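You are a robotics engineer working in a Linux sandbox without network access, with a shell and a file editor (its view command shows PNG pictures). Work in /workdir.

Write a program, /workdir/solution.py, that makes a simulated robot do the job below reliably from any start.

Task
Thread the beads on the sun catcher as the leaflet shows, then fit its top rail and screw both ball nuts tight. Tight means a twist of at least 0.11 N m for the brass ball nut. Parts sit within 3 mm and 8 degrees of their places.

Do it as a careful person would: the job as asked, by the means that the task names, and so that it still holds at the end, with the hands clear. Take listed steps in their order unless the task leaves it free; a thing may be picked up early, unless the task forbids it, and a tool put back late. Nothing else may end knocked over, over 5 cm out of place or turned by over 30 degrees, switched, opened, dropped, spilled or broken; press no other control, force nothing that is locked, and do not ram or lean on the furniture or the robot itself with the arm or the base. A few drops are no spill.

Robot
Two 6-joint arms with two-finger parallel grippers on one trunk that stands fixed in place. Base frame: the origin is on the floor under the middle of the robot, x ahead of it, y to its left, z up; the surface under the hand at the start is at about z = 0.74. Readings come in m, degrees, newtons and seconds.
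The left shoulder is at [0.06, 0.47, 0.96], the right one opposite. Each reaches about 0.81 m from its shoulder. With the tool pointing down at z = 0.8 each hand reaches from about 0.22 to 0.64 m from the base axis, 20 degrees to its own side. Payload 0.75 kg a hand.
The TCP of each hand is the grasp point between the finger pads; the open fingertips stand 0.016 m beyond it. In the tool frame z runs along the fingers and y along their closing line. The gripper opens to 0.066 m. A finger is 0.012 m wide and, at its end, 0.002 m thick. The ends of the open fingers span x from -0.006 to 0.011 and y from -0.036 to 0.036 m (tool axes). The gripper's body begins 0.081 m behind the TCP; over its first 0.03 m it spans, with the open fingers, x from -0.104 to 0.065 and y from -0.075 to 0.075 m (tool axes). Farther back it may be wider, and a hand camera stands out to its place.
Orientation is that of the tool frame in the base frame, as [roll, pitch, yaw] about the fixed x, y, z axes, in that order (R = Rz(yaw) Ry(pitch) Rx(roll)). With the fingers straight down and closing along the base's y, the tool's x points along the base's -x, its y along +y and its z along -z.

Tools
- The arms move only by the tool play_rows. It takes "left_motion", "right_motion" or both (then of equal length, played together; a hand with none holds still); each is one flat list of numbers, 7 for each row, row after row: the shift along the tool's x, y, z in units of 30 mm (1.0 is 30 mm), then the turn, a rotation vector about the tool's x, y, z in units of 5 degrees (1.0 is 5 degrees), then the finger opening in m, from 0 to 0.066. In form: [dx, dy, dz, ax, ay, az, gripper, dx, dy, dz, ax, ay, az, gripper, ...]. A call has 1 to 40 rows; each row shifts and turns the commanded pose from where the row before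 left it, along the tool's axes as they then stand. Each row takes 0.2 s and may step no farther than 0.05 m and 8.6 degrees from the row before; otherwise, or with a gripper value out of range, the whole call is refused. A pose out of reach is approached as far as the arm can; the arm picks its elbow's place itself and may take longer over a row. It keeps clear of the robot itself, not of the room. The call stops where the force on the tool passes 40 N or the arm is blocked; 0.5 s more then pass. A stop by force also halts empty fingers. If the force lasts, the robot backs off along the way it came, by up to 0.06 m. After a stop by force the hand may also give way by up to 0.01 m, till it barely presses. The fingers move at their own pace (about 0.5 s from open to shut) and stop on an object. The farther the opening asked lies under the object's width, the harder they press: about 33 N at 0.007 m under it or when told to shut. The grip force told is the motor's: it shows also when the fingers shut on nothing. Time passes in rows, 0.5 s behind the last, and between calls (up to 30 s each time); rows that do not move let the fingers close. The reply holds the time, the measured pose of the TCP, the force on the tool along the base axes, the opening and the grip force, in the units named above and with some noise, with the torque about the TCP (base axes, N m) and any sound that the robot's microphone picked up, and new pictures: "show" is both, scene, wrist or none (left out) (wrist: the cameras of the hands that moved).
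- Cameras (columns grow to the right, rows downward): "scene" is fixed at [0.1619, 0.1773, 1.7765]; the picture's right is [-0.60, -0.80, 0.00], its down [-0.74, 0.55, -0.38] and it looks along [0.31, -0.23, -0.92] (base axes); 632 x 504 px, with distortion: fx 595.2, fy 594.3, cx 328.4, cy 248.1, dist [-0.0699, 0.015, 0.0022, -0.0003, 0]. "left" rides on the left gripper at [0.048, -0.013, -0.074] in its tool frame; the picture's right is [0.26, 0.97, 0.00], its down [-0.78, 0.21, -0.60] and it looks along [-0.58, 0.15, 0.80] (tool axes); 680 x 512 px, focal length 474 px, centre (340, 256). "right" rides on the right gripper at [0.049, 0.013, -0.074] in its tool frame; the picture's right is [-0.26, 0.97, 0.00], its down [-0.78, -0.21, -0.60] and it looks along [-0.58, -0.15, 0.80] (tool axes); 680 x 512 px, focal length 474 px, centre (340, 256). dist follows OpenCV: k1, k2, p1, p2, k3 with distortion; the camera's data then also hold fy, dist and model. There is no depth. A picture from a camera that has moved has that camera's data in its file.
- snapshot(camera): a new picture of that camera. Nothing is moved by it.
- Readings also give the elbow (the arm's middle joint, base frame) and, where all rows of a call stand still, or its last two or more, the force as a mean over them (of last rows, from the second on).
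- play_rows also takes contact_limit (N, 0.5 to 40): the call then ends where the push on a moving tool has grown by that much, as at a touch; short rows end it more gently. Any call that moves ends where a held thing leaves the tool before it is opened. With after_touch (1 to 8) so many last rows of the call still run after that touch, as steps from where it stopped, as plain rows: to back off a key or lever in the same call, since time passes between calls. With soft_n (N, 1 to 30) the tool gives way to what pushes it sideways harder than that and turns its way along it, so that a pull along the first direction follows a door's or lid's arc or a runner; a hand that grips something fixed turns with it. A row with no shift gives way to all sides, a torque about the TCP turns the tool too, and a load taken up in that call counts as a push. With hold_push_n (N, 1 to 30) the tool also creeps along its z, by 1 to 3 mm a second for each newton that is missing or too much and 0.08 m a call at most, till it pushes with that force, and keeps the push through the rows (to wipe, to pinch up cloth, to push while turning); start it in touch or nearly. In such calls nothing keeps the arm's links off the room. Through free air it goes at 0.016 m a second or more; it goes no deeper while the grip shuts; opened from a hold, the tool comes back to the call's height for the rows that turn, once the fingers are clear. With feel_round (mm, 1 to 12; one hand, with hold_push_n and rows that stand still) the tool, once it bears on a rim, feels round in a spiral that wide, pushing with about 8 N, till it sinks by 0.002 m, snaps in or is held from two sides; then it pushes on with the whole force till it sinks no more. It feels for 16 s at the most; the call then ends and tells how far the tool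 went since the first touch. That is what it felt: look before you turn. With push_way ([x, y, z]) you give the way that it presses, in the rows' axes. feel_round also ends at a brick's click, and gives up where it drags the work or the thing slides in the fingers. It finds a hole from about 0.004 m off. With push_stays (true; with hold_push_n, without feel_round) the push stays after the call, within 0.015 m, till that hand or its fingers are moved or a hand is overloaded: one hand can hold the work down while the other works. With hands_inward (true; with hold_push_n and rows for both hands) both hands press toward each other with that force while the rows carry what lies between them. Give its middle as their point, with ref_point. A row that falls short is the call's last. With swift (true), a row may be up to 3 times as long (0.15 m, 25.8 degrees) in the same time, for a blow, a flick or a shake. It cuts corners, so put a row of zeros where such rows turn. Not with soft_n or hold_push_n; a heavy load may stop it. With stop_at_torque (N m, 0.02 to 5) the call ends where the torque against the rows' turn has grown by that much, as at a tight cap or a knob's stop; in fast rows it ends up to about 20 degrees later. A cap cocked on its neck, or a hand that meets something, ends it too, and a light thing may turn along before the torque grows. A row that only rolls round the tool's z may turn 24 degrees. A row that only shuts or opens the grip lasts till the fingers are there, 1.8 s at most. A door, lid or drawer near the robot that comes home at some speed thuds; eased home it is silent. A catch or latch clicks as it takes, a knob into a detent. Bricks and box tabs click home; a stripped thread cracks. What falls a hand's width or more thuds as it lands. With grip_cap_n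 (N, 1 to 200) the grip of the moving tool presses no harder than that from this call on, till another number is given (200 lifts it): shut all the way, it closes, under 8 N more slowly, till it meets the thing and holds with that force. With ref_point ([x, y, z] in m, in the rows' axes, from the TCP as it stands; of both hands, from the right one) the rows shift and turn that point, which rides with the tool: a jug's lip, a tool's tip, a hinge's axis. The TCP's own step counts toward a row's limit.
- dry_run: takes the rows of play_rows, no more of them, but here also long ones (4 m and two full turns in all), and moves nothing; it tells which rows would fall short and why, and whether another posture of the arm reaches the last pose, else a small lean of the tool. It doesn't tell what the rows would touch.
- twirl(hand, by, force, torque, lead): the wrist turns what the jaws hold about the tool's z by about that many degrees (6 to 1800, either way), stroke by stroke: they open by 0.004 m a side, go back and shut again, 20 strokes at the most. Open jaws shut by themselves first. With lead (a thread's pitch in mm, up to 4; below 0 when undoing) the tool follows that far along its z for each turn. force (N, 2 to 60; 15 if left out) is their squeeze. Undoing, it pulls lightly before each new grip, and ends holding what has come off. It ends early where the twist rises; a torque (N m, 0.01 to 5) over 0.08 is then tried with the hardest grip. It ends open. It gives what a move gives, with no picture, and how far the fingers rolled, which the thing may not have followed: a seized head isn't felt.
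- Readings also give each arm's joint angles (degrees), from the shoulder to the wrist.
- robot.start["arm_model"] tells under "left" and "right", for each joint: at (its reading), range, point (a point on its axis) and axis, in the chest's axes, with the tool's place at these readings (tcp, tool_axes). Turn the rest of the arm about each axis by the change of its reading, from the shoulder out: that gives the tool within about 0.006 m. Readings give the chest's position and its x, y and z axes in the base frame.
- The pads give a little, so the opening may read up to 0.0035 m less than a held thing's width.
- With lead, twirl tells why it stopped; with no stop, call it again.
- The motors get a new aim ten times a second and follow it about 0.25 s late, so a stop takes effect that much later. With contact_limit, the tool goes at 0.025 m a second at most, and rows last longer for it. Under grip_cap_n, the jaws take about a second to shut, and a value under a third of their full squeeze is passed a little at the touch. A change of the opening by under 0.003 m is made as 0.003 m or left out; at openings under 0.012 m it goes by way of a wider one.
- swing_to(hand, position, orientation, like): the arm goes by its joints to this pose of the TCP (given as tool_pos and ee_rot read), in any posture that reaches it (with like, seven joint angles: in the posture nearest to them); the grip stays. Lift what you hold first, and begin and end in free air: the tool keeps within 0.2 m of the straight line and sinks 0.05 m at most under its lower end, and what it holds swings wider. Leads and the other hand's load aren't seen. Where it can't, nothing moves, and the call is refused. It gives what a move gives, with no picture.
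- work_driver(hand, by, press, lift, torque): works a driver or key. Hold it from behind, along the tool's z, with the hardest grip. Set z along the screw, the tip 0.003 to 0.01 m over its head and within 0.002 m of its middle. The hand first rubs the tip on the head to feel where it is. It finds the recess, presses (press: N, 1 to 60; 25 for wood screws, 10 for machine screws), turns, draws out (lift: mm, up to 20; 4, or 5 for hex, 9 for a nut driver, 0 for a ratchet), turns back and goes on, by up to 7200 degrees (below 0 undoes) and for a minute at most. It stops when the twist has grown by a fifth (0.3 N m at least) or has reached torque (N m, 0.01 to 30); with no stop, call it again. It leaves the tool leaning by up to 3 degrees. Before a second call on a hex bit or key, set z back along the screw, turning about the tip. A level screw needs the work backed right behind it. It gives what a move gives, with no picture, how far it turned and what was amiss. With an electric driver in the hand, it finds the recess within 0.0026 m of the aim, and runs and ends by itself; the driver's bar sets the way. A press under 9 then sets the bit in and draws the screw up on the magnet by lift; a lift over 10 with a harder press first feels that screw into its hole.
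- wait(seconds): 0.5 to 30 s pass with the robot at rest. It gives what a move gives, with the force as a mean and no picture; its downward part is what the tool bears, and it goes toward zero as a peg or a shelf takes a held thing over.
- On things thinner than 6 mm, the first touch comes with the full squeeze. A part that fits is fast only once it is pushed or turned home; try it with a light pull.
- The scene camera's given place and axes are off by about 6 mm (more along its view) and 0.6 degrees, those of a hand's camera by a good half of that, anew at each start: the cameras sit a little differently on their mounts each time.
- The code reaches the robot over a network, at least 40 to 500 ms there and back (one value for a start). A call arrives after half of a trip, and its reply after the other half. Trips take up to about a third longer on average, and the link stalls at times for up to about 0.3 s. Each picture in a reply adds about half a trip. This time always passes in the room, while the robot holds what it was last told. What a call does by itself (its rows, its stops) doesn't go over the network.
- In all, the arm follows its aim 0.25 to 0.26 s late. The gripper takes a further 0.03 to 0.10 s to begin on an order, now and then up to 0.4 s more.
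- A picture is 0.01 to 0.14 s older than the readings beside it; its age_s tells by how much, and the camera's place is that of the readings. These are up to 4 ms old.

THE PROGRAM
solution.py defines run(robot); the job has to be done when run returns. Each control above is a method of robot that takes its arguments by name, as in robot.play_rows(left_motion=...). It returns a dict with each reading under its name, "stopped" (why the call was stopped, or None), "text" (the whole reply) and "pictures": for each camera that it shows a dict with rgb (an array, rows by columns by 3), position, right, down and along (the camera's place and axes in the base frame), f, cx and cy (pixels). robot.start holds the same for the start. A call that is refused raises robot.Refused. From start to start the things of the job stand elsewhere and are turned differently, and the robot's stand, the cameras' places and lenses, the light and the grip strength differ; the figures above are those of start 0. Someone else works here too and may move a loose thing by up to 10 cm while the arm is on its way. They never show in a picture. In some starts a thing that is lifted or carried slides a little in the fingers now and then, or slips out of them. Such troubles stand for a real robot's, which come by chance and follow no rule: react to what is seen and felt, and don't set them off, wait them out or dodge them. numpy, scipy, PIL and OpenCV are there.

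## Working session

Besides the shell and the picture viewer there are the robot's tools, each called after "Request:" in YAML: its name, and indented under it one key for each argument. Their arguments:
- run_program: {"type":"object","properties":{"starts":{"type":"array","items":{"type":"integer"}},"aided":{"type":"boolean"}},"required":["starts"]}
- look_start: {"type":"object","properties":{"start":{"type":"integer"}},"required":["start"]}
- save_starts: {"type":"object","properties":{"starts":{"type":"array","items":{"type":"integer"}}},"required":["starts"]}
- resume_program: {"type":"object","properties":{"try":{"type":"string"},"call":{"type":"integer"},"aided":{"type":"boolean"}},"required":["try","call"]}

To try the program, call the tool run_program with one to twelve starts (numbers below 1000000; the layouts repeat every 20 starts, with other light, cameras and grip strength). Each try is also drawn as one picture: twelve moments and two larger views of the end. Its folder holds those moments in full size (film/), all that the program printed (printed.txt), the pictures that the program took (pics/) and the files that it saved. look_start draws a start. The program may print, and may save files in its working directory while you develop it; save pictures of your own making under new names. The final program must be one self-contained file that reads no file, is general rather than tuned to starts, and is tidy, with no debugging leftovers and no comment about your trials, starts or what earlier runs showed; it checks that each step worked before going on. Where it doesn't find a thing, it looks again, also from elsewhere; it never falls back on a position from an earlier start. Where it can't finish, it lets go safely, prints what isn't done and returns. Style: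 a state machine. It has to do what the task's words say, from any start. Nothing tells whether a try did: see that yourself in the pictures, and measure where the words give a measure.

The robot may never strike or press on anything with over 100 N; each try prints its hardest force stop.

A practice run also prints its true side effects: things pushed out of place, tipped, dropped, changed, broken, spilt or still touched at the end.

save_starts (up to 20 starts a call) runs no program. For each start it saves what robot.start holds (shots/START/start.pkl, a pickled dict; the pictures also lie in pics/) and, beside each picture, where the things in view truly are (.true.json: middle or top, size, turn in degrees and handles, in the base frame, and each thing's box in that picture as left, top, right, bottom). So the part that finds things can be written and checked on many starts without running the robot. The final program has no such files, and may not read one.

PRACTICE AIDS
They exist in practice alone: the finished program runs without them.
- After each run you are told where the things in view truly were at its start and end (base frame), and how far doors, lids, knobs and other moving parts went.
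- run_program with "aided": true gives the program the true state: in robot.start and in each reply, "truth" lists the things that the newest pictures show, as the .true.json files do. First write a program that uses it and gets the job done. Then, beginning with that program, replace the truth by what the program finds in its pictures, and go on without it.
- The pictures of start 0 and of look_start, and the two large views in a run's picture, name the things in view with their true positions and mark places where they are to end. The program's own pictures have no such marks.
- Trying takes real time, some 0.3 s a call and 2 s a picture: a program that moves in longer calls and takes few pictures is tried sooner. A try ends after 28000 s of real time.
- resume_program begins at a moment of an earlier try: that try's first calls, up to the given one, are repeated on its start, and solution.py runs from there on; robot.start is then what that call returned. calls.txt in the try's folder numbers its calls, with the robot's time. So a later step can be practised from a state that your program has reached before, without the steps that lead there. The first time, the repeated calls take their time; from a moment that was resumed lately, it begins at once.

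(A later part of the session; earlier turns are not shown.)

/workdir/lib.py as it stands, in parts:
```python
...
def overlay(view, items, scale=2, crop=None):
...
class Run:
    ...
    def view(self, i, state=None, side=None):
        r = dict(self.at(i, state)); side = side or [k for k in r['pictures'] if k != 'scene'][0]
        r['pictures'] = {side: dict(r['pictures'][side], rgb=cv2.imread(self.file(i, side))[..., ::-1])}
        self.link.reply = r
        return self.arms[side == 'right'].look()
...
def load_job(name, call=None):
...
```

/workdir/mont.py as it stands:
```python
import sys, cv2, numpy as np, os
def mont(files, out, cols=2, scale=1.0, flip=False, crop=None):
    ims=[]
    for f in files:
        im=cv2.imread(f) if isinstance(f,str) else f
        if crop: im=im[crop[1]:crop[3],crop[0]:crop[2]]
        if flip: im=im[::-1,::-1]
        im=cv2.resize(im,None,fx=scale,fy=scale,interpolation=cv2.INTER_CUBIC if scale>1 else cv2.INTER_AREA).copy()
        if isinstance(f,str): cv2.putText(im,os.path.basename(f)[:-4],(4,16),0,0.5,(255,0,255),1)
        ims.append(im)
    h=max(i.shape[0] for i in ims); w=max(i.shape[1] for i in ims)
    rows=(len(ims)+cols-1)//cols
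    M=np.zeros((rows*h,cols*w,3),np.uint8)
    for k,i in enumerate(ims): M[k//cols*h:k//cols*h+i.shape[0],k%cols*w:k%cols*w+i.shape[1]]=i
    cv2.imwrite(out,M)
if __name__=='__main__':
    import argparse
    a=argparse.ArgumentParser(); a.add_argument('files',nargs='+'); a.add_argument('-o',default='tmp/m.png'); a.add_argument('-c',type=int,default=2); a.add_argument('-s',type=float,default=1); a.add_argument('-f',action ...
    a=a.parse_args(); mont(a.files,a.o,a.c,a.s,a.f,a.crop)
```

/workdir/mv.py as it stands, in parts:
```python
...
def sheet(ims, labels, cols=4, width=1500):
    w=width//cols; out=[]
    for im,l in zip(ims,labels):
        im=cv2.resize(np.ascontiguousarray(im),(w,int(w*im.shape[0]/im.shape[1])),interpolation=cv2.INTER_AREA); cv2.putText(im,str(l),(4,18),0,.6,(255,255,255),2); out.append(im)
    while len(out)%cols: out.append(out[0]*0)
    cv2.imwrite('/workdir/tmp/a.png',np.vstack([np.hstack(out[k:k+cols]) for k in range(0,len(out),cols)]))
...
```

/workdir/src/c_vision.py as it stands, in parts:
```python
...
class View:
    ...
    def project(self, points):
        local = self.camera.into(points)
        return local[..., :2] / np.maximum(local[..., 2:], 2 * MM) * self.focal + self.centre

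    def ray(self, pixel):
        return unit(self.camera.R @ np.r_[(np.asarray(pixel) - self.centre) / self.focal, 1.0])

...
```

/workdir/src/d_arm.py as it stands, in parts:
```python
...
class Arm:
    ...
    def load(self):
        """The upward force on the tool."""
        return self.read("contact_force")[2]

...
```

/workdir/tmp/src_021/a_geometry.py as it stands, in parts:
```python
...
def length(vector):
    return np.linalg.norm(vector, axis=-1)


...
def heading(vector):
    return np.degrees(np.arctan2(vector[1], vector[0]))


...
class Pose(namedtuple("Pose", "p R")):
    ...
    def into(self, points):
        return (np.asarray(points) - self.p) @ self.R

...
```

```bash
cd /workdir && cat src/i_job.py; cat src/dev.py
```

```text
# --------------------------------------------------------------------- job

TIGHT = 0.11  # The least twist of a tight nut, in N m.
STROKE = 145  # The wrist rolls this far to either side.
CLEAR = 0.046  # With this opening the fingers roll round a nut without touching it.


class Job(Worker):
    """The state machine. Each state is a method that returns the next state."""

    PATIENCE = 10  # So many setbacks in a row, and the job is given up.

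    def __init__(self, robot):
        super().__init__(robot)
        self.todo = [list(stage) for stage in STAGES]
        self.step = self.part = self.grip = self.nut_pose = None
        self.calibrated = self.unchecked = False
        self.setbacks = self.surveys = self.strokes = 0
        self.drags, self.snags = [], []

    def work(self, state=None):
        state = state or self.calibrate
        while state:
            note("state", state.__name__, checkpoint(self, state))  # DEV
            try:
                state = state()
            except (Trouble, np.linalg.LinAlgError) as trouble:
                note("TROUBLE", str(trouble))  # DEV
                print(f"Setback: {trouble}.")
                self.setbacks += 1
                state = self.recover if self.setbacks < self.PATIENCE else self.finish
            if self.setbacks > self.PATIENCE + 3:
                state = self.report()

    def calibrate(self):
        finger_views, frame_views = [], []
        self.calibration.reset()
        for arm in self.arms[::-1]:
            self.arm = arm
            finger_views += self.search_fingers()
        for arm in self.arms:
            self.use(arm)
            frame_views.append(self.search_frame(moved=not frame_views))
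            frame_views += self.circle_frame(((35, 5, 0.27), (40, 30, 0.25), (0, 35, 0.36), (-40, 30, 0.25),
                                              (-35, 5, 0.27), (0, -10, 0.36), (0, 15, 0.22)))
        if min(sum(view.arm is arm for view in frame_views) for arm in self.arms) < 5:
            raise Trouble("too few pictures show the frame")
        self.calibration.refine(finger_views, frame_views)
        self.calibrated = True
        note("calibrated", len(frame_views), self.calibration.place, self.left.errors, self.right.errors)  # DEV
        return self.survey

    def survey(self):
        """Looks over the whole table, each time from other sides."""
        views, twist = [], (0, 30, -30)[self.surveys % 3]
        self.surveys += 1
        for arm in sorted(self.arms, key=lambda arm: arm is not self.arm):
            self.use(arm)
            views += [self.look_at(np.array([x, y, TABLE]), twist, tilt, 0.34) for x, y, tilt in SURVEY[arm.side]]
        self.room.survey(views, 0.3 if self.setbacks < 3 else 0.2)
        note("surveyed", len(self.room.loose), [str(p) for p in self.room.loose if p.kind in ("nut", "rail")])  # DEV
        return self.place_frame

    def place_frame(self):
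        """Brings the empty frame to where both arms can work on it."""
        frame = self.room.frame
        now = self.planner.reach_cost(frame.p, heading(frame.R[:, 0]))[0] + self.planner.crowding(frame)
        if self.room.mounted or now < 40:
            return self.choose
        cost, carry = self.planner.frame_place()
        note("frame plan", now, cost, carry and (carry.arm.side, carry.grip[:3], carry.goal.p, heading(carry.goal.R[:, 0]), carry.lift))  # DEV
        if cost + 20 > now or not carry:
            return self.choose
        self.use(carry.arm)
        self.carry_frame(carry.goal, carry.grip, carry.lift)
        for arm in sorted(self.arms, key=lambda arm: arm is not self.arm):
            self.use(arm)
            self.search_frame(moved=arm is carry.arm)
            self.circle_frame(((35, 25, 0.25), (-35, 25, 0.25)))
            note("frame now", self.calibration.place)  # DEV
        return self.choose

    def choose(self):
        """Picks a step of the stage that is due, and the part and the arm for it."""
        self.todo = [stage for stage in self.todo if stage]
        if not self.todo:
            return self.finish
        if self.todo[0][0].kind == "twist":
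            self.step = self.todo[0][-1]
            self.part = next(part for part in self.room.mounted if part.kind == "nut" and part.pose.p[0] * self.step.x > 0)
            self.use(self.right)
            self.nut_pose, self.strokes = self.room.frame @ self.part.pose, 0
            return self.reach_nut
        options = [(10 * (arm is not self.arm) + 300 * length(part.pose.p - arm.home.p)
                    + 150 * sum(side == arm.side and length(point - part.pose.p) < 0.015 for side, point in self.snags),
                    (step, part, arm))
                   for step in self.todo[0] for part in self.room.loose if part.kind == step.kind
                   for arm in ([self.right] if part.kind in ("nut", "rail") else self.arms)]
        if not options:
            raise Trouble(f"no {self.todo[0][0].kind} part is to be seen")
        _, (self.step, self.part, arm) = cheapest(
            options, lambda option: np.clip(self.planner.mounting(*option[::-1])[0] - 30, 0, 300))
        note("chosen", self.step, arm.side, self.part.pose.p)  # DEV
        self.snags.append((arm.side, self.part.pose.p))
        self.use(arm)
        return self.fetch

    def fetch(self):
        """Looks at the part, and takes it if it stands so that it can be mounted."""
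        arm, part = self.arm, self.part
        _, grips = self.planner.mounting(arm, part, self.step)
        self.inspect(part, grips[0] if grips else self.planner.any_grip(arm, part)[1])
        if part.kind != self.step.kind:
            return self.choose
        cost, grips = self.planner.mounting(arm, part, self.step)
        note("mounting", cost, grips and [grip[:3] for grip in grips])  # DEV
        if not grips or not part.stands:
            return self.regrasp
        self.take(part, grips[0])
        self.grip, self.unchecked = grips[1], True
        return {"rail": self.fit_rail, "nut": self.start_nut}.get(part.kind, self.thread)

    def regrasp(self):
        """Stands a lying part up, or moves a part to where it is easier to get at."""
        arm, part, planner = self.arm, self.part, self.planner
        self.setbacks += 0.4
        cost, turn = (np.inf, None) if part.stands else planner.standing_up(arm, part)
        if not turn:
            cost, turn = planner.moving(arm, part, lambda part: planner.mounting(arm, part, self.step) if part.stands
                                        else planner.standing_up(arm, part))
        note("regrasp", cost, turn and (turn.grip[:3], turn.spot, heading(-turn.axes[:, 0]), angle_between(-turn.axes[:, 2], UP)))  # DEV
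        if not turn:
            raise Trouble(f"the {part} can't be got at")
        self.inspect(part, turn.grip)
        self.take(part, turn.grip)
        self.put_down(turn.spot, turn.axes)
        return self.fetch

    def thread(self):
        """Puts the held bead over its rod's tip and lets it slide down."""
        Insertion(self, self.step.x, self.grip.axes).slip_on(10)
        self.let_go(11 * MM)
        self.arm.shift(UP * 0.03, step=0.015)
        return self.check

    def fit_rail(self):
        """Lowers the held rail over both studs, down to the posts' shoulders."""
        arm, rail, sighting = self.arm, self.held, Sighting(self.room)
        way_round = turn_z(180 * ((self.grip.axes @ rail.pose.R[:, 0]) @ sighting.pose.R[:, 0] < 0))

        def tool_over(gap):
            return sighting.pose @ Pose(UP * (STUD_TOP + gap + RAIL[2] / 2) * MM, way_round) @ rail.pose.inverse()

        def ends():
            return sighting.pose.into((arm.tool @ rail.pose).out([[x * MM, 0, -RAIL[2] / 2 * MM] for x in POSTS])) / MM

        for attempt in range(4):
            for x in POSTS:
                aside = sighting.pose.R[:, 0] * 0.8 * x * MM - tool_over(0).R[:, 1] * 0.03
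                self.travel(arm.reachable(tool_over(48).shifted(aside)), rest=3, show="wrist")
                self.sight(sighting, 1.5 * (attempt > 0 and x < 0))
            arm.go(tool_over(48), tool_over(24), rest=0)
            for _ in range(10):
                arm.hover(tool_over(4).p, 0.6 * MM)
                self.watch_held()
                misses = length(abs(ends()[:, :2]) - [POSTS[1], 0])
                note("over", ends().ravel(), misses)  # DEV
                if misses.max() < 1.0 and np.ptp(ends()[:, 2]) < 4:
                    break
                arm.shift(UP * 0.015)
                arm.twist(arm.tool.step_to(tool_over(0))[:3])
                arm.offsets = []
            arm.sink(tool_over(SHOULDER - STUD_TOP - 1).p[2], 4 * MM, 6.0)
            self.watch_held(2.0)
            note("down", ends().ravel(), arm.read("contact_force"))  # DEV
            if ends()[:, 2].max() < SHOULDER + 6:
                self.let_go(13 * MM)
                arm.shift(UP * 0.04, step=0.012)
                return self.check
            arm.shift(UP * 0.04, step=0.008)
        raise Trouble("the rail doesn't go on")

    def start_nut(self):
        """Sets the held nut on its stud and gives it a first turn."""
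        arm, insertion = self.arm, Insertion(self, self.step.x, self.grip.axes)
        insertion.slip_on(4)
        arm.roll(STROKE - arm.rolled, 12)
        note("started", insertion.miss(), arm.read("contact_force"))  # DEV
        arm.shift(UP * 4 * MM)
        self.let_go(13 * MM)
        arm.shift(UP * 0.04, step=0.012)
        return self.check

    def follow_nut(self, view):
        """Finds the nut on its stud, which the frame may have been dragged along with."""
        nut, covariance = self.part, spread(0.7, (1.5, 1.5, 0.5))
        fit, _ = nut.fit(view, self.nut_pose, covariance)
        if support(fit, least=40) < 0.6:
            shifts = level_grid((-12, 13), (-12, 13), 0.0, 4).reshape(-1, 3) * MM
            fit, _ = nut.best_fit(view, [self.nut_pose.shifted(shift) for shift in shifts], covariance)
        if support(fit, least=40) < 0.4:
            raise Trouble("the nut isn't to be seen on its stud")
        self.nut_pose = upright(fit.pose.p)
        nut.pose = upright([self.step.x * MM, 0, fit.pose.p[2] - TABLE])
        note("nut", (fit.pose.p - self.room.frame.out([self.step.x * MM, 0, self.step.z * MM])) / MM, "in tool", view.tool.into(fit.pose.p) / MM, fit.found, fit.expected, pose=fit.pose, kind="nut")  # DEV

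    def reach_nut(self):
        """Brings the open hand down around a started nut."""
        arm = self.arm
        grip = Grip(arm.bearing(self.nut_pose.p) + STROKE - 100, 0, CLEAR, NUT_HOLD)
        self.travel(arm.reachable(grip.at(self.nut_pose.p + UP * 0.045)), grip=CLEAR, rest=2, show="wrist")
        self.follow_nut(arm.look())
        arm.go(grip.at(self.nut_pose.p + UP * 0.04), rest=0)
        arm.hover(grip.at(self.nut_pose.p + UP * 0.022).p, 1.5 * MM)
        arm.sink(grip.at(self.nut_pose.p + UP * 5 * MM).p[2])
        return self.wind_back

    def wind_back(self):
        """Rolls the open hand back around the nut until it comes to rest centred on it.

        Rolling shakes the joints loose, so the hand settles where the command has it; that is what gets corrected.
        """
        arm = self.arm
        self.strokes += 1
        if self.strokes > 20:
            raise Trouble("the nut doesn't get tight")
        arm.set_grip(CLEAR, rest=4, show="wrist")
        self.follow_nut(arm.look())
        if length((arm.tool.out(NUT_HOLD) - self.nut_pose.p)[:2]) > 7 * MM:
            arm.shift(UP * 0.04, step=0.012)
            return self.reach_nut
        for _ in range(8):
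            if arm.rolled < 60 - STROKE:
                arm.roll(100 - STROKE - arm.rolled)
            arm.roll(-STROKE - arm.rolled, show="wrist")
            self.follow_nut(arm.look())
            miss = arm.tool.into(self.nut_pose.p) - NUT_HOLD
            if length(miss) > 0.7 * MM:
                arm.shift(arm.tool.R @ miss * 0.7)
            if np.all(abs(miss) < np.array([1.5, 2.0, 2.5]) * MM):
                return self.run_down
        raise Trouble("the hand doesn't get centred on the nut")

    @property
    def twist(self):
        """The twist on the nut: the torque that is read, less the wrist's own drag."""
        return self.arm.torque - max(np.median(self.drags or [0.06]), 0.03)

    def run_down(self):
        """Turns the nut by one stroke of the wrist, slowly where it may meet the rail."""
        arm = self.arm
        near = self.part.pose.p[2] < (self.step.z + 4) * MM
        arm.set_grip(0.0, rest=6, grip_cap_n=200)
        for _ in range(4):
            stopped = arm.roll(60, 5.1 if near else 12.1, stop_at_torque=0.08)
            note("stroke", stopped and stopped[:60], arm.rolled, arm.read("moment"), arm.load, arm.opening)  # DEV
            if stopped or self.twist > 0.08:
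                return self.tighten
            self.drags.append(arm.torque)
        return self.wind_back

    def tighten(self):
        """Presses the frame down and turns the nut bit by bit until the twist is well over the least."""
        arm, twists = self.arm, []
        before = arm.command.p
        arm.sink(arm.tool.p[2] - 3 * MM, 2 * MM)
        while len(twists) < 11 and not (len(twists) > 4 and max(twists[-4:]) < 0.04):
            arm.roll(4, rest=2)
            twists.append(self.twist)
            if len(twists) > 2 and np.mean(twists[-3:]) > 1.5 * TIGHT:
                note("tight", np.median(self.drags), np.array(twists), arm.load)  # DEV
                self.unchecked = True
                break
        else:  # DEV
            note("not tight", np.median(self.drags), np.array(twists), arm.load)  # DEV
        arm.roll(-1)
        arm.shift(before - arm.command.p)
        if not self.unchecked:
            return self.wind_back
        arm.set_grip(CLEAR, rest=4)
        arm.shift(UP * 0.04, step=0.012)
        return self.check

    def in_place(self):
        """Looks, if need be from several sides, whether the part of the step sits in its place."""
        step, room = self.step, self.room
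        part, pose = Part(step.kind.replace("twist", "nut"), None), upright([step.x * MM, 0, step.z * MM])
        self.calibration.loosen_frame(*((5, 3) if step.kind == "twist" else (1.5, 0.7)))
        for twist in (0, 45, -45):
            view = self.look_at(room.frame.out([step.x * MM / 2, 0, (step.z + 70) * MM / 2]), twist, 10, 0.24)
            if not self.calibration.see_frame(view, (16, 10, 6, 4, 2.5, 2.5), 30):
                note("check: no frame")  # DEV
                if not self.calibration.find_frame(view, moved=True):
                    continue
            fit, _ = part.fit(view, room.frame @ pose, spread(1.5, (0.7, 0.7, 1.5)), (6, 4, 2.5, 2.5))
            note("check", self.calibration.place, (room.frame @ pose).step_to(fit.pose), fit.found, fit.expected, "absent:", part.fit(view, room.frame @ pose.shifted(UP * 0.02), spread(1.5, (0.7, 0.7, 1.5)), (6, 4, 2.5, 2.5))[0].found, pose=fit.pose, kind=part.kind)  # DEV
            if support(fit, least=25) > 0.45 and abs(fit.pose.p[2] - TABLE - step.z * MM) < (2 if step.kind == "twist" else 3) * MM:
                return True
        return False

    def tick_off(self):
        self.room.mount(self.part, self.step)
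        self.todo[0].remove(self.step)
        self.setbacks, self.snags, self.unchecked = 0, [], False

    def check(self):
        """Makes sure of a step before the next one is begun."""
        if not self.in_place():
            raise Trouble(f"the {self.part} isn't in its place")
        self.tick_off()
        return self.choose

    def free_hand(self):
        """Puts a held part back where it came from, or else lets go of whatever is between the fingers."""
        arm = self.arm
        if self.held and arm.opening > self.held.width - 7 * MM:
            arm.shift(UP * 0.03, step=0.01)
            self.put_down(*self.origin)
            self.unchecked = False
        else:
            self.let_go(max(0.012, 0.03 - arm.opening))
            arm.shift(UP * 0.03, step=0.01)

    def recover(self):
        """Frees the hand, finds the frame anew, and sees whether the last step has worked after all."""
        self.free_hand()
        if not self.calibrated:
            return self.calibrate
        self.search_frame(moved=True)
        self.circle_frame(((35, 25, 0.25), (-35, 25, 0.25)))
        if self.unchecked and self.in_place():
            self.tick_off()
        self.unchecked = False
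        return self.survey

    def finish(self):
        """Takes the hands away."""
        self.free_hand()
        self.park()
        return self.report

    def report(self):
        missing = [f"{step.kind} at {step.x} mm" for stage in self.todo for step in stage]
        print("Not done: " + ", ".join(missing) if missing else "The sun catcher is assembled.")


def run(robot):
    Job(robot).work()
import re, pickle, sys, time, traceback, copy
np.set_printoptions(suppress=True, linewidth=200, precision=2, legacy="1.25")
LOG, JOB, NOTES = [], [], open('notes.txt', 'w')
def strip(reply):
    r = dict(reply); r["pictures"] = {k: {a: b for a, b in v.items() if a != "rgb"} for k, v in (reply.get("pictures") or {}).items()}
    return r
def state():
    if not JOB or not hasattr(JOB[0], "calibration"): return None
    c = JOB[0].calibration
    return dict(errors={a.side: a.errors.copy() for a in c.arms}, place=c.place.copy())
_call = Link.call
def call(self, control, **arguments):
    LOG[-1]["state"] = state()
    stack = [f.name for f in traceback.extract_stack()[:-1] if f.filename.endswith("solution.py")]
    try: reply = _call(self, control, **arguments)
    except Trouble as t:
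        print("REFUSED", t); raise
    LOG.append(dict(control=control, args=arguments, reply=strip(reply), stack=stack, notes=[]))
    if reply.get("stopped"): note("stopped", reply["stopped"])
    return reply
Link.call = call
def note(tag, *what, **data):
    LOG[-1]["notes"].append((tag, what, data))
    print(f"[{len(LOG) - 1} {LOG[-1]['reply']['clock']:.0f}s]", tag, re.sub(r"(\.\d{3})\d+", r"\1", " ".join(map(str, what))), file=NOTES, flush=True)
def truth(name):
    return [t for t in LOG[-1]["reply"].get("truth", []) if name in t["name"]]
CKPT = {}
def dumps(x):
    import io
    class P(pickle.Pickler):
        def persistent_id(self, o):
            if o is JOB[0].link: return "link"
            if isinstance(o, type) and globals().get(o.__name__) is o and o.__module__ == Pose.__module__: return o.__name__
    f = io.BytesIO(); P(f).dump(x); return f.getvalue()
def loads(b, link):
    import io
    class U(pickle.Unpickler):
        def persistent_load(self, k): return link if k == "link" else globals()[k]
    return U(io.BytesIO(b)).load()
def checkpoint(job, state):
    n = len(LOG) - 1 + int(FLAGS.get("call", 0))
    CKPT.setdefault(n, (state.__name__, dumps(job.__dict__), dumps(LOG[0].get("first", LOG[0]["reply"]))))
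    pickle.dump(CKPT, open("ckpt.pkl", "wb"))
    return n
_init = Job.__init__
def init(self, robot):
    JOB.append(self); _init(self, robot)
    if "layers" in FLAGS: self.todo = self.todo[:int(FLAGS["layers"])] + self.todo[5:]
Job.__init__ = init
_run = run
def run(robot):
    LOG.append(dict(control="start", args={}, reply=strip(robot.start), stack=[], notes=[]))
    t0 = time.process_time()
    try:
        if "RESUME" in globals():
            job = Job.__new__(Job); JOB.append(job); link = Link(robot)
            job.__dict__.update(loads(RESUME[1], link))
            for part in job.room.loose + job.room.mounted: part.__init__(part.kind, part.pose)
            LOG[0]["first"] = loads(RESUME[2], link)
            job.work(getattr(job, FLAGS.get("state", RESUME[0])))
        else: _run(robot)
    except Exception: traceback.print_exc(file=sys.stdout)
    LOG[-1]["state"] = state()
    print("cpu", round(time.process_time() - t0), "calls", len(LOG))
    def plain(x):
        if isinstance(x, Pose): return ("Pose", x.p, x.R)
        if isinstance(x, dict): return {k: plain(v) for k, v in x.items()}
        if isinstance(x, (list, tuple)): return [plain(v) for v in x]
        return x
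    pickle.dump(plain(LOG), open("log.pkl", "wb"))
```

View /workdir/start0/pics/000_scene.png

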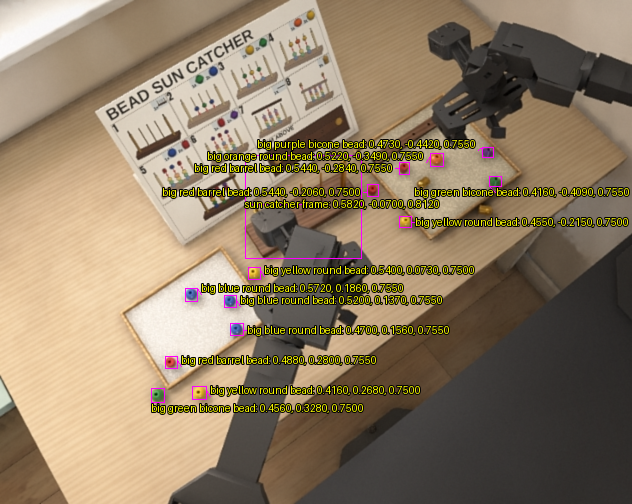

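```bash
cd /workdir && ls && ls runs | tail -12 && cat lib.py ed.py ns.sh mv.py build.py && du -sh runs && df -h /workdir | tail -1
```

```text
base.py
build.py
cal0.py
e1.py
e2.py
e3.py
e4.py
e5.py
ed.py
err.py
err2.py
fing.py
geo.py
hv.py
lib.py
mont.py
mv.py
ns.sh
pics
prof.py
runs
shots
solution.py
src
start0
t1.py
t10.py
t11.py
t12.py
t13.py
t14.py
t15.py
t16.py
t17.py
t18.py
t19.py
t2.py
t20.py
t21.py
t3.py
t4.py
t5.py
t6.py
t7.py
t8.py
t9.py
tips.py
tmp
vis0.py
016_start0
017_start0
018_start0
019_start0
020_start0
020_start5
021_start0
021_start5
021_start8
022_start1
022_start2
022_start5
import glob, pickle, os, sys, time
for _f in sorted(glob.glob('/workdir/src/[a-z]_*.py')): exec(compile(open(_f).read(), _f, 'exec'))
from mont import mont
VERBOSE=[False]
def note(tag,*what,**data):
    if VERBOSE[0]: print(tag,*what)
np.set_printoptions(suppress=True, linewidth=200, precision=2)
class FakeRobot:
    Refused = KeyError
    def __init__(self, start): self.start = start
def overlay(view, items, scale=2, crop=None):
    im = cv2.resize(view.rgb[..., ::-1], None, fx=scale, fy=scale, interpolation=cv2.INTER_CUBIC).copy()
    bl = cv2.resize(view.blocked, None, fx=scale, fy=scale, interpolation=cv2.INTER_NEAREST)
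    cv2.drawContours(im, cv2.findContours(bl, cv2.RETR_LIST, cv2.CHAIN_APPROX_NONE)[0], -1, (0, 0, 200), 1)
    for shape, pose in items:
        o = outline_of(view, shape, pose, 4)
        if not len(o.piece): continue
        e, w = find_edges(view, shape, o, 2.5)
        for u, ee, ww in zip(o.pixels, e, w):
            cv2.circle(im, tuple(int(v) for v in ((u + .5) * scale - .5) * 4), 5, (0, 255, 0) if ww > 0 and length(u - ee) < 1.3 else (255, 0, 255), -1, cv2.LINE_AA, 2)
    if crop is not None:
        (x, y), r = crop; x = int(np.clip(x, r, 680 - r)); y = int(np.clip(y, r, 512 - r))
        im = im[(y - r) * scale:(y + r) * scale, (x - r) * scale:(x + r) * scale]
    return im[::-1, ::-1]
class Run:
    def __init__(self, name):
        self.dir = sorted(glob.glob(f'/workdir/runs/{name}'))[-1]
        self.log = pickle.load(open(self.dir + '/log.pkl', 'rb'))
        self.link = Link(FakeRobot(self.log[0].get('first', self.log[0]['reply'])))
        self.arms = [Arm(self.link, 'left'), Arm(self.link, 'right')]
        self.cal = Calibration(self.arms)
    def at(self, i, state=None):
        self.link.reply = r = self.log[i]['reply']
        st = self.log[i if state is None else state].get('state')
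        if st:
            for a in self.arms: a.errors = st['errors'][a.side]
            self.cal.place = st['place']
        return r
    def view(self, i, state=None, side=None):
        r = dict(self.at(i, state)); side = side or [k for k in r['pictures'] if k != 'scene'][0]
        r['pictures'] = {side: dict(r['pictures'][side], rgb=cv2.imread(self.file(i, side))[..., ::-1])}
        self.link.reply = r
        return self.arms[side == 'right'].look()
    def file(self, i, side):
        return sorted(glob.glob(f'{self.dir}/pics/*_{side}.png'), key=lambda f: int(os.path.basename(f).split('_')[0]))[sum(side in e['reply']['pictures'] for e in self.log[:i])]
    def noted(self, tag):
        return [(i, n[1], n[2]) for i, e in enumerate(self.log) for n in e['notes'] if n[0] == tag]
def unplain(x): return Pose(x[1], x[2])
def joint_log(R, arm):
    """per call: (index, commanded joints, measured joints)"""
    out = []; R.at(0); cmd = arm.reading
    for i, e in enumerate(R.log):
        R.at(i)
        if e['control'] == 'swing_to' and e['args']['hand'] == arm.side:
            cmd = Pose(np.array(e['args']['position']), Rotation.from_euler('xyz', e['args']['orientation'], True).as_matrix())
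        elif e['args'].get(arm.side + '_motion'):
            for row in np.reshape(e['args'][arm.side + '_motion'], (-1, 7)):
                cmd = Pose(cmd.out(row[:3] * .03), cmd.R @ turn(row[3:6] * 5))
            if e['reply']['stopped']: cmd = arm.reading
        else: continue
        out.append((i, arm.linkage.inverse(cmd), arm.joints))
    return out
def torques(arm):
    q = arm.joints; P = arm.linkage.forward(q); F = np.array(arm.read('contact_force')); M = np.array(arm.read('moment'))
    t = []
    for k in range(6):
        s = P.step_to(arm.linkage.forward(q + np.eye(6)[k] * .01)) / np.radians(.01)
        t.append(np.radians(s[:3]) @ M + s[3:] * MM @ F)
    return np.array(t)
def load_job(name, call=None):
    import io
    R = Run(name); C = pickle.load(open(R.dir + '/ckpt.pkl', 'rb'))
    call = max(k for k in C if call is None or k <= call)
    class U(pickle.Unpickler):
        def persistent_load(self, k): return R.link if k == "link" else globals()[k]
    job = Job.__new__(Job); job.__dict__.update(U(io.BytesIO(C[call][1])).load())
    for part in job.room.loose + job.room.mounted: part.__init__(part.kind, part.pose)
    job.calibration.shape = job.room.frame_shape(job.room.mounted)
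    R.link.reply = R.log[min(call, len(R.log) - 1)]['reply']
    return R, job, C[call][0]
def draw_room(room, extra=(), name='tmp/a.png'):
    im = np.full((700, 1100, 3), 255, np.uint8)
    px = lambda p: (int(500 - p[1] * 1000), int(800 - p[0] * 1000))
    for b in room.balls():
        if b[2] < .8: cv2.circle(im, px(b), int(b[3] * 1000), (120, 120, 120), 1)
    for p in room.loose:
        cv2.putText(im, p.kind[:3], px(p.pose.p), 0, .4, (200, 0, 0))
        cv2.line(im, px(p.pose.p), px(p.pose.p + p.pose.axis * .03), (0, 0, 255), 2)
    for p in extra: cv2.circle(im, px(p), 3, (0, 160, 0), -1)
    cv2.imwrite(name, im)
def edit(f,*pairs):
    f='/workdir/src/'+f if '/' not in f else f
    s=open(f).read()
    for a,b in pairs:
        if isinstance(a,tuple):
            i=s.index(a[0]); j=s.index(a[1],i) if a[1] else len(s); s=s[:i]+b+s[j:]
        else:
            assert a in s,(f,a); s=s.replace(a,b)
    open(f,'w').write(s)
#!/bin/bash
# ns.sh RUN [from to] [pattern to drop]
awk -v a=${2:-0} -v b=${3:-99999} '{n=substr($1,2)+0; if (n>=a && n<=b) print}' /workdir/runs/$1/notes.txt | grep -v -E "${4:-hover|frame \[|held|track|state|carried}" | cut -c1-${W:-200}
"""mv.py RUN i j k ... : montage of the pictures of these calls (a-b: all with pictures)"""
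from lib import *
def pics(R, args):
    idx=[]
    for a in args:
        if '-' in a:
            lo,hi=map(int,a.split('-')); idx+=[i for i in range(lo,hi+1) if R.log[i]['reply']['pictures']]
        else: idx.append(int(a))
    return idx
def sheet(ims, labels, cols=4, width=1500):
    w=width//cols; out=[]
    for im,l in zip(ims,labels):
        im=cv2.resize(np.ascontiguousarray(im),(w,int(w*im.shape[0]/im.shape[1])),interpolation=cv2.INTER_AREA); cv2.putText(im,str(l),(4,18),0,.6,(255,255,255),2); out.append(im)
    while len(out)%cols: out.append(out[0]*0)
    cv2.imwrite('/workdir/tmp/a.png',np.vstack([np.hstack(out[k:k+cols]) for k in range(0,len(out),cols)]))
if __name__=='__main__':
    R=Run(sys.argv[1]); idx=pics(R,sys.argv[2:])
    sheet([R.view(i).rgb[::-1,::-1,::-1] for i in idx],idx,4 if len(idx)>6 else 3)
"""python build.py            -> final solution.py
   python build.py dev [extra.py] [K=V ...] -> with logging (and an experiment that overrides things)"""
import glob, sys
text = "".join(open(f).read() for f in sorted(glob.glob("/workdir/src/[a-z]_*.py")))
if len(sys.argv) == 1:
    text = "".join(l for l in text.splitlines(True) if not l.rstrip().endswith("# DEV"))
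else:
    flags = dict(a.split("=") for a in sys.argv[2:] if "=" in a)
    text += f"\n\nFLAGS = {flags!r}\n" + open("/workdir/src/dev.py").read()
    if "resume" in flags:
        import pickle
        text += f"\nRESUME = {pickle.load(open('/workdir/runs/' + flags['resume'] + '/ckpt.pkl', 'rb'))[int(flags['call'])]!r}\n"
    for a in sys.argv[2:]:
        if "=" not in a: text += "\n" + open(a).read()
compile(text, "solution.py", "exec")
open("/workdir/solution.py", "w").write(text)
print(text.count("\n"), "lines")
2.4G	runs
/dev/vda        252G  4.3G   77G   6% /
```

```bash
cd /workdir && W=220 ./ns.sh 022_start2 30 90 "hover|frame \[|track|state" | head -60; cat runs/022_start2/printed.txt | head -30
```

```text
[38 82s] surveyed 18 ['rail', 'nut', 'nut']
[38 82s] frame plan inf 83.192 ('right', (29.965, 20, 0.022), array([ 0.33, -0.13,  0.74]), 88.642, 0.014)
[50 107s] rod at [ 6.34 -0.8   9.51]
[58 117s] lifted [-2.37 -3.22 15.23] 0.003
[59 118s] carried [ -0.09  -4.8  -14.96]
[60 120s] carried [ 0.65 -0.18  0.41]
[61 122s] stopped stopped in row 4 (right hand): the held thing left the tool; the commanded pose is now the measured one
[61 122s] carried [ 4.55  3.06 10.16]
[62 123s] carried [ 2.44 -2.11 -3.7 ]
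[63 125s] carried [-0.21  0.91 -0.93]
[70 132s] set down [-1.76 -0.06  0.89] [-2.6  -0.86 -5.32]
[75 145s] frame now [ 385.61 -138.04   70.98]
[79 159s] frame now [ 385.25 -138.93   70.76]
[79 159s] chosen Step(kind='green', x=0, z=31.9) right [ 0.35 -0.32  0.75]
[81 166s] mounting 10.553 [(-3.083, -25, 0.036), (85.472, -25, 0.036)]
[88 175s] grasp green bead (-3.083, -25, 0.036) at [3.52 1.09 9.33] left -0.457
[90 178s] held green bead 22.0 [ 0.6  -0.5  -0.07  0.12 -0.05  0.04] [ 3.64 -0.05  9.36] [53.  0.  0. 11.  0.  0.] [80  0  0 29  0  0] 39 16
Setback: the blue bead isn't where it was.
Setback: the left arm stopped: out of reach.
Setback: the frame isn't where it was.
Setback: the fingers don't get down around the green bead.
Setback: the green bead can't be got at.
Setback: the green bead can't be got at.
Setback: the green bead can't be got at.
Setback: the green bead isn't where it was.
Setback: the green bead can't be got at.
Setback: the green bead isn't where it was.
Setback: the green bead can't be got at.
Setback: the green bead can't be got at.
Not done: green at -40 mm, yellow at -40 mm, orange at 0 mm, yellow at 40 mm, red at -40 mm, blue at 0 mm, red at 40 mm, purple at -40 mm, red at 0 mm, purple at 40 mm, rail at 0 mm, nut at -88 mm, nut at 88 mm, twist at -88 mm, twist at 88 mm
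cpu 74 calls 603
```

```bash
cd /workdir && W=220 ./ns.sh 022_start5 640 760 "hover|frame \[|held" | head -60
```

```text
[640 1215s] felt 0.040 [-1.4, 0.3, 5.0]
[647 1225s] over [-0.26 -0.25  3.83] lean 0.753
[651 1229s] touch True [ 0.24  0.16 -2.77] [-1.7, -0.5, 7.6]
[652 1230s] in [ 1.16  0.11 -2.69] 0.398 [-1.1, -0.8, 7.6]
[653 1235s] started [-0.62  1.37 -4.07] [-1.6, -0.3, 7.1]
[656 1239s] state check 656
[657 1244s] check [350.14 -58.69 -28.05] [-0.02  0.04 -0.03 -0.1  -0.05 -0.22] [15. 14.  0.  0.] [17 16  0  0] absent: [4. 1. 0. 0.]
[657 1244s] state choose 657
[657 1244s] chosen Step(kind='nut', x=88, z=152.950) right [ 0.41 -0.26  0.75]
[657 1244s] state fetch 657
[658 1248s] track nut [ 414.84 -255.82  753.95] 87 [30. 30.  0.  0.] [36 44  0  0]
[658 1248s] mounting 8.0 [(71.084, 0, 0.032), (125.141, 0, 0.032)]
[658 1248s] state regrasp 658
[658 1248s] regrasp 22.308 ((90.062, 10, 0.040), array([ 0.41, -0.29,  0.75]), -32.816, 9.999)
[659 1254s] track nut [ 414.73 -255.74  753.93] 87 [30. 34.  0.  0.] [38 44  0  0]
[664 1261s] track nut [ 414.71 -256.13  753.96] 90 [29. 41.  0.  0.] [48 58  0  0]
[667 1265s] grasp nut (90.062, 10, 0.040) at [4.5  0.49 8.81] left -1.006
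[674 1280s] put nut left 1.672 lean 79.510
[676 1283s] state fetch 676
[677 1288s] track nut [ 412.13 -293.21  753.92] 86 [30. 36.  0.  0.] [38 41  0  0]
[677 1288s] mounting 5.333 [(26.626, 0, 0.032), (125.141, 0, 0.032)]
[677 1288s] state regrasp 677
[677 1288s] regrasp 22.015 ((87.071, 48, 0.032), array([ 0.41, -0.29,  0.76]), 47.183, 31.999)
[678 1295s] track nut [ 410.23 -305.01  757.68] 0 [13.  4.  0.  0.] [42 47  0  0]
[678 1295s] TROUBLE the nut isn't where it was
[678 1295s] state recover 678
[683 1311s] state survey 683
[696 1340s] surveyed 1 ['nut']
[696 1340s] state place_frame 696
[696 1340s] state choose 696
[696 1340s] chosen Step(kind='nut', x=88, z=152.950) right [ 0.41 -0.29  0.75]
[697 1343s] state fetch 697
[698 1346s] track nut [ 411.85 -293.65  753.97] 86 [29. 35.  0.  0.] [39 41  0  0]
[698 1346s] mounting 5.333 [(26.588, 0, 0.032), (125.101, 0, 0.032)]
[698 1346s] state regrasp 698
[698 1346s] regrasp 21.136 ((86.621, 48, 0.032), array([ 0.41, -0.29,  0.76]), 47.183, 31.999)
[699 1353s] track nut [ 409.61 -305.46  757.65] 0 [17.  5.  0.  0.] [42 47  0  0]
[699 1353s] TROUBLE the nut isn't where it was
[699 1353s] state recover 699
[705 1374s] state survey 705
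[718 1401s] surveyed 1 ['nut']
[718 1401s] state place_frame 718
[718 1401s] state choose 718
[718 1401s] chosen Step(kind='nut', x=88, z=152.950) right [ 0.41 -0.29  0.75]
[719 1404s] state fetch 719
[720 1407s] track nut [ 411.64 -293.59  753.97] 86 [30. 37.  0.  0.] [39 42  0  0]
[720 1407s] mounting 5.333 [(26.609, 0, 0.032), (125.120, 0, 0.032)]
[720 1407s] state regrasp 720
[720 1407s] regrasp 21.906 ((87.011, 48, 0.032), array([ 0.41, -0.29,  0.76]), 47.183, 31.999)
[721 1414s] track nut [ 410.6  -303.17  754.51] 83 [25.  5.  4.  0.] [36 46 24  0]
[721 1414s] TROUBLE the nut isn't where it was
[721 1414s] state recover 721
[727 1435s] state survey 727
[740 1463s] surveyed 1 ['nut']
[740 1463s] state place_frame 740
[740 1463s] state choose 740
[740 1463s] chosen Step(kind='nut', x=88, z=152.950) right [ 0.41 -0.3   0.75]
[741 1467s] state fetch 741
[742 1470s] track nut [ 411.08 -294.37  753.93] 86 [30. 36.  0.  0.] [39 41  0  0]
[742 1470s] mounting 5.333 [(26.544, 0, 0.032), (125.059, 0, 0.032)]
```

```bash
cd /workdir && python - <<'E'
import json,glob
f=sorted(glob.glob('shots/2/pics/*.true.json'))
print(f)
for t in json.load(open(f[-1])) if f else []:
    print(t)
E
W=200 ./ns.sh 022_start2 380 520 "hover|frame \[|held|state" | head -50
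```

```text
['shots/2/pics/000_left.true.json', 'shots/2/pics/000_right.true.json', 'shots/2/pics/000_scene.true.json']
time_s
things
[383 756s] over [-0.49 -0.61  4.39] lean 1.536
[387 760s] touch False [ 0.54 -0.   -9.48] [-1.8, -0.1, 2.2]
[388 761s] in [ 0.06 -0.27 -9.6 ] 1.714 [-0.7, -0.3, 1.4]
[391 768s] check [ 384.34 -137.6    70.21] [-0.1   0.01  0.01 -0.04 -0.44 -0.81] [29.  5.  0.  0.  0.] [45 10  0  0  0] absent: [3. 0. 0. 0. 0.]
[391 768s] chosen Step(kind='green', x=-40, z=51.7) right [0.34 0.02 0.75]
[392 775s] track green bead [336.17  16.84 749.91] 0 [70.  0.  0. 15.  0.  0.] [74  0  0 18  0  0]
[392 775s] mounting 10.166 [(170.406, -25, 0.036), (23.445, -25, 0.036)]
[412 800s] track green bead [336.39  16.72 749.87] 0 [80.  0.  0. 17.  0.  0.] [95  0  0 23  0  0]
[413 801s] grasp green bead (170.406, -25, 0.036) at [-7.21  1.3  28.95] left 21.728
[413 801s] TROUBLE the fingers don't get down around the green bead
[431 846s] surveyed 14 ['rail', 'nut', 'nut']
[431 846s] chosen Step(kind='green', x=40, z=51.7) left [0.34 0.02 0.75]
[432 856s] track green bead [336.65  16.48 749.95] 0 [61.  0.  0. 18.  0.  0.] [75  0  0 18  0  0]
[432 856s] mounting 27.718 [(-148.609, -30, 0.036), (100.672, -30, 0.036)]
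[437 862s] track green bead [336.55  16.43 749.96] 0 [96.  0.  0. 20.  0.  0.] [98  0  0 24  0  0]
[440 866s] grasp green bead (-148.609, -30, 0.036) at [ 5.48 -1.01 10.69] left -0.197
[457 901s] over [-0.57  0.11  2.43] lean 2.254
[461 906s] touch False [ 0.79  0.04 -9.92] [-0.6, 0.5, 1.8]
[462 907s] in [  0.57  -0.08 -10.17] 2.497 [-0.4, 0.2, 0.9]
[465 916s] check [ 384.53 -137.64   70.38] [-0.09  0.05 -0.03  0.02 -0.01  0.06] [29.  0.  4.  0.  0.  0.] [43  0 10  0  0  0] absent: [3. 0. 2. 0. 0. 0.]
[465 916s] chosen Step(kind='green', x=-40, z=51.7) left [0.41 0.24 0.75]
[466 924s] track green bead [415.72 241.03 754.89] 0 [63.  0. 14.  0.  0.  0.] [76  0 18  0  0  0]
[466 924s] mounting inf None
[466 924s] regrasp inf None
[466 924s] TROUBLE the green bead can't be got at
[484 972s] surveyed 13 ['rail', 'nut', 'nut']
[484 972s] chosen Step(kind='green', x=-40, z=51.7) right [0.42 0.24 0.75]
[485 978s] track green bead [414.59 240.67 754.93] 0 [22.  0.  5.  0.  0.  0.] [31  0  6  0  0  0]
[485 978s] mounting inf None
[485 978s] regrasp inf None
[485 978s] TROUBLE the green bead can't be got at
[503 1020s] surveyed 13 ['rail', 'nut', 'nut']
[503 1020s] chosen Step(kind='green', x=-40, z=51.7) left [0.42 0.24 0.75]
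[504 1026s] track green bead [415.75 241.39 754.88] 0 [30.  0.  8.  0.  0.  0.] [40  0  9  0  0  0]
[504 1026s] mounting inf None
[504 1026s] regrasp inf None
[504 1026s] TROUBLE the green bead can't be got at
```

```bash
cd /workdir && python - <<'E'
import json,glob
for f in sorted(glob.glob('shots/2/pics/*.true.json'))[-1:]:
  for t in json.load(open(f))['things']:
    if 'bead' not in t['name']: print(t)
E
rm -f tmp/a.png; python - <<'E'
from mv import *
R=Run('022_start2')
ims=[]
for i in (466,485,504):
    v=R.view(i); p=v.project(np.array([.4157,.241,.755])); ims.append(overlay(v,[],3,(p,80)))
sheet(ims,[466,485,504],3,1440)
E
```

```text
{'name': 'sun catcher frame', 'centre': [0.431, -0.149, 0.812], 'size': [0.22, 0.07, 0.144], 'yaw': 59.0, 'tilt': 0, 'foot_top_z': [0.74, 0.884], 'box': [250, 182, 365, 270]}
```

View /workdir/tmp/a.png

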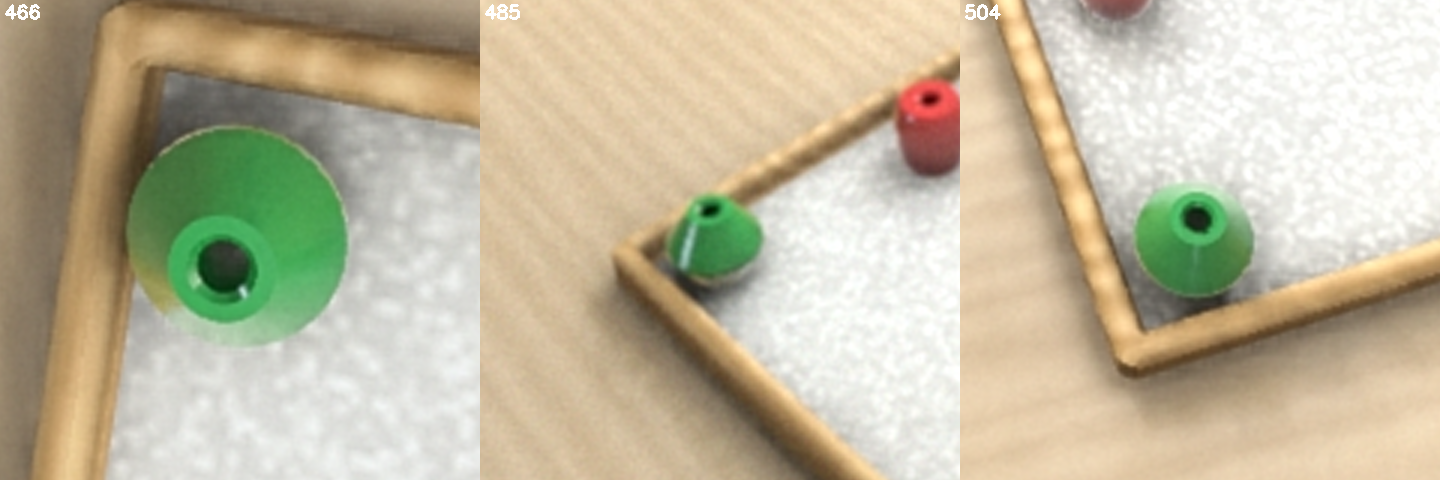

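```bash
cd /workdir && python - <<'E'
from mv import *
R=Run('022_start2')
def tri(items):
    A=np.zeros((3,3));b=np.zeros(3);rays=[]
    for i,(u,v_) in items:
        v=R.view(i); p=v.project(np.array([.4157,.241,.755]))
        x = int(np.clip(p[0], 80, 600)); y = int(np.clip(p[1], 80, 432))
        px=np.array([x+80-u/3-.5,y+80-v_/3-.5]); d=v.ray(px); M=np.eye(3)-np.outer(d,d); A+=M; b+=M@v.camera.p; rays.append((M,v.camera.p))
    P=np.linalg.solve(A,b); print(P*1000,[round(length(M@(P-c))*1000,2) for M,c in rays])
tri([(466,(128,36)),(485,(627-480,252)),(504,(1131-960,352))])
tri([(466,(222,265)),(485,(711-480,207)),(504,(1197-960,217))])
R,job,st=load_job('022_start2',466)
for t,s in job.room.trays: print(t.p,heading(t.R[:,0]),s, t.into(np.array([.4157,.241,.755]))*1000)
print(job.room.near_edge)
E
```

```text
[400.29 258.82 748.46] [np.float64(0.51), np.float64(0.1), np.float64(0.56)]
[415.79 241.4  764.13] [np.float64(0.19), np.float64(0.19), np.float64(0.35)]
[0.48 0.15 0.75] 1.0 (0.168, 0.22) [-64.74  90.14   9.  ]
[ 0.48 -0.4   0.75] 0.0 (0.24, 0.24) [-64.3 641.    9. ]
0.2600000000000001
```

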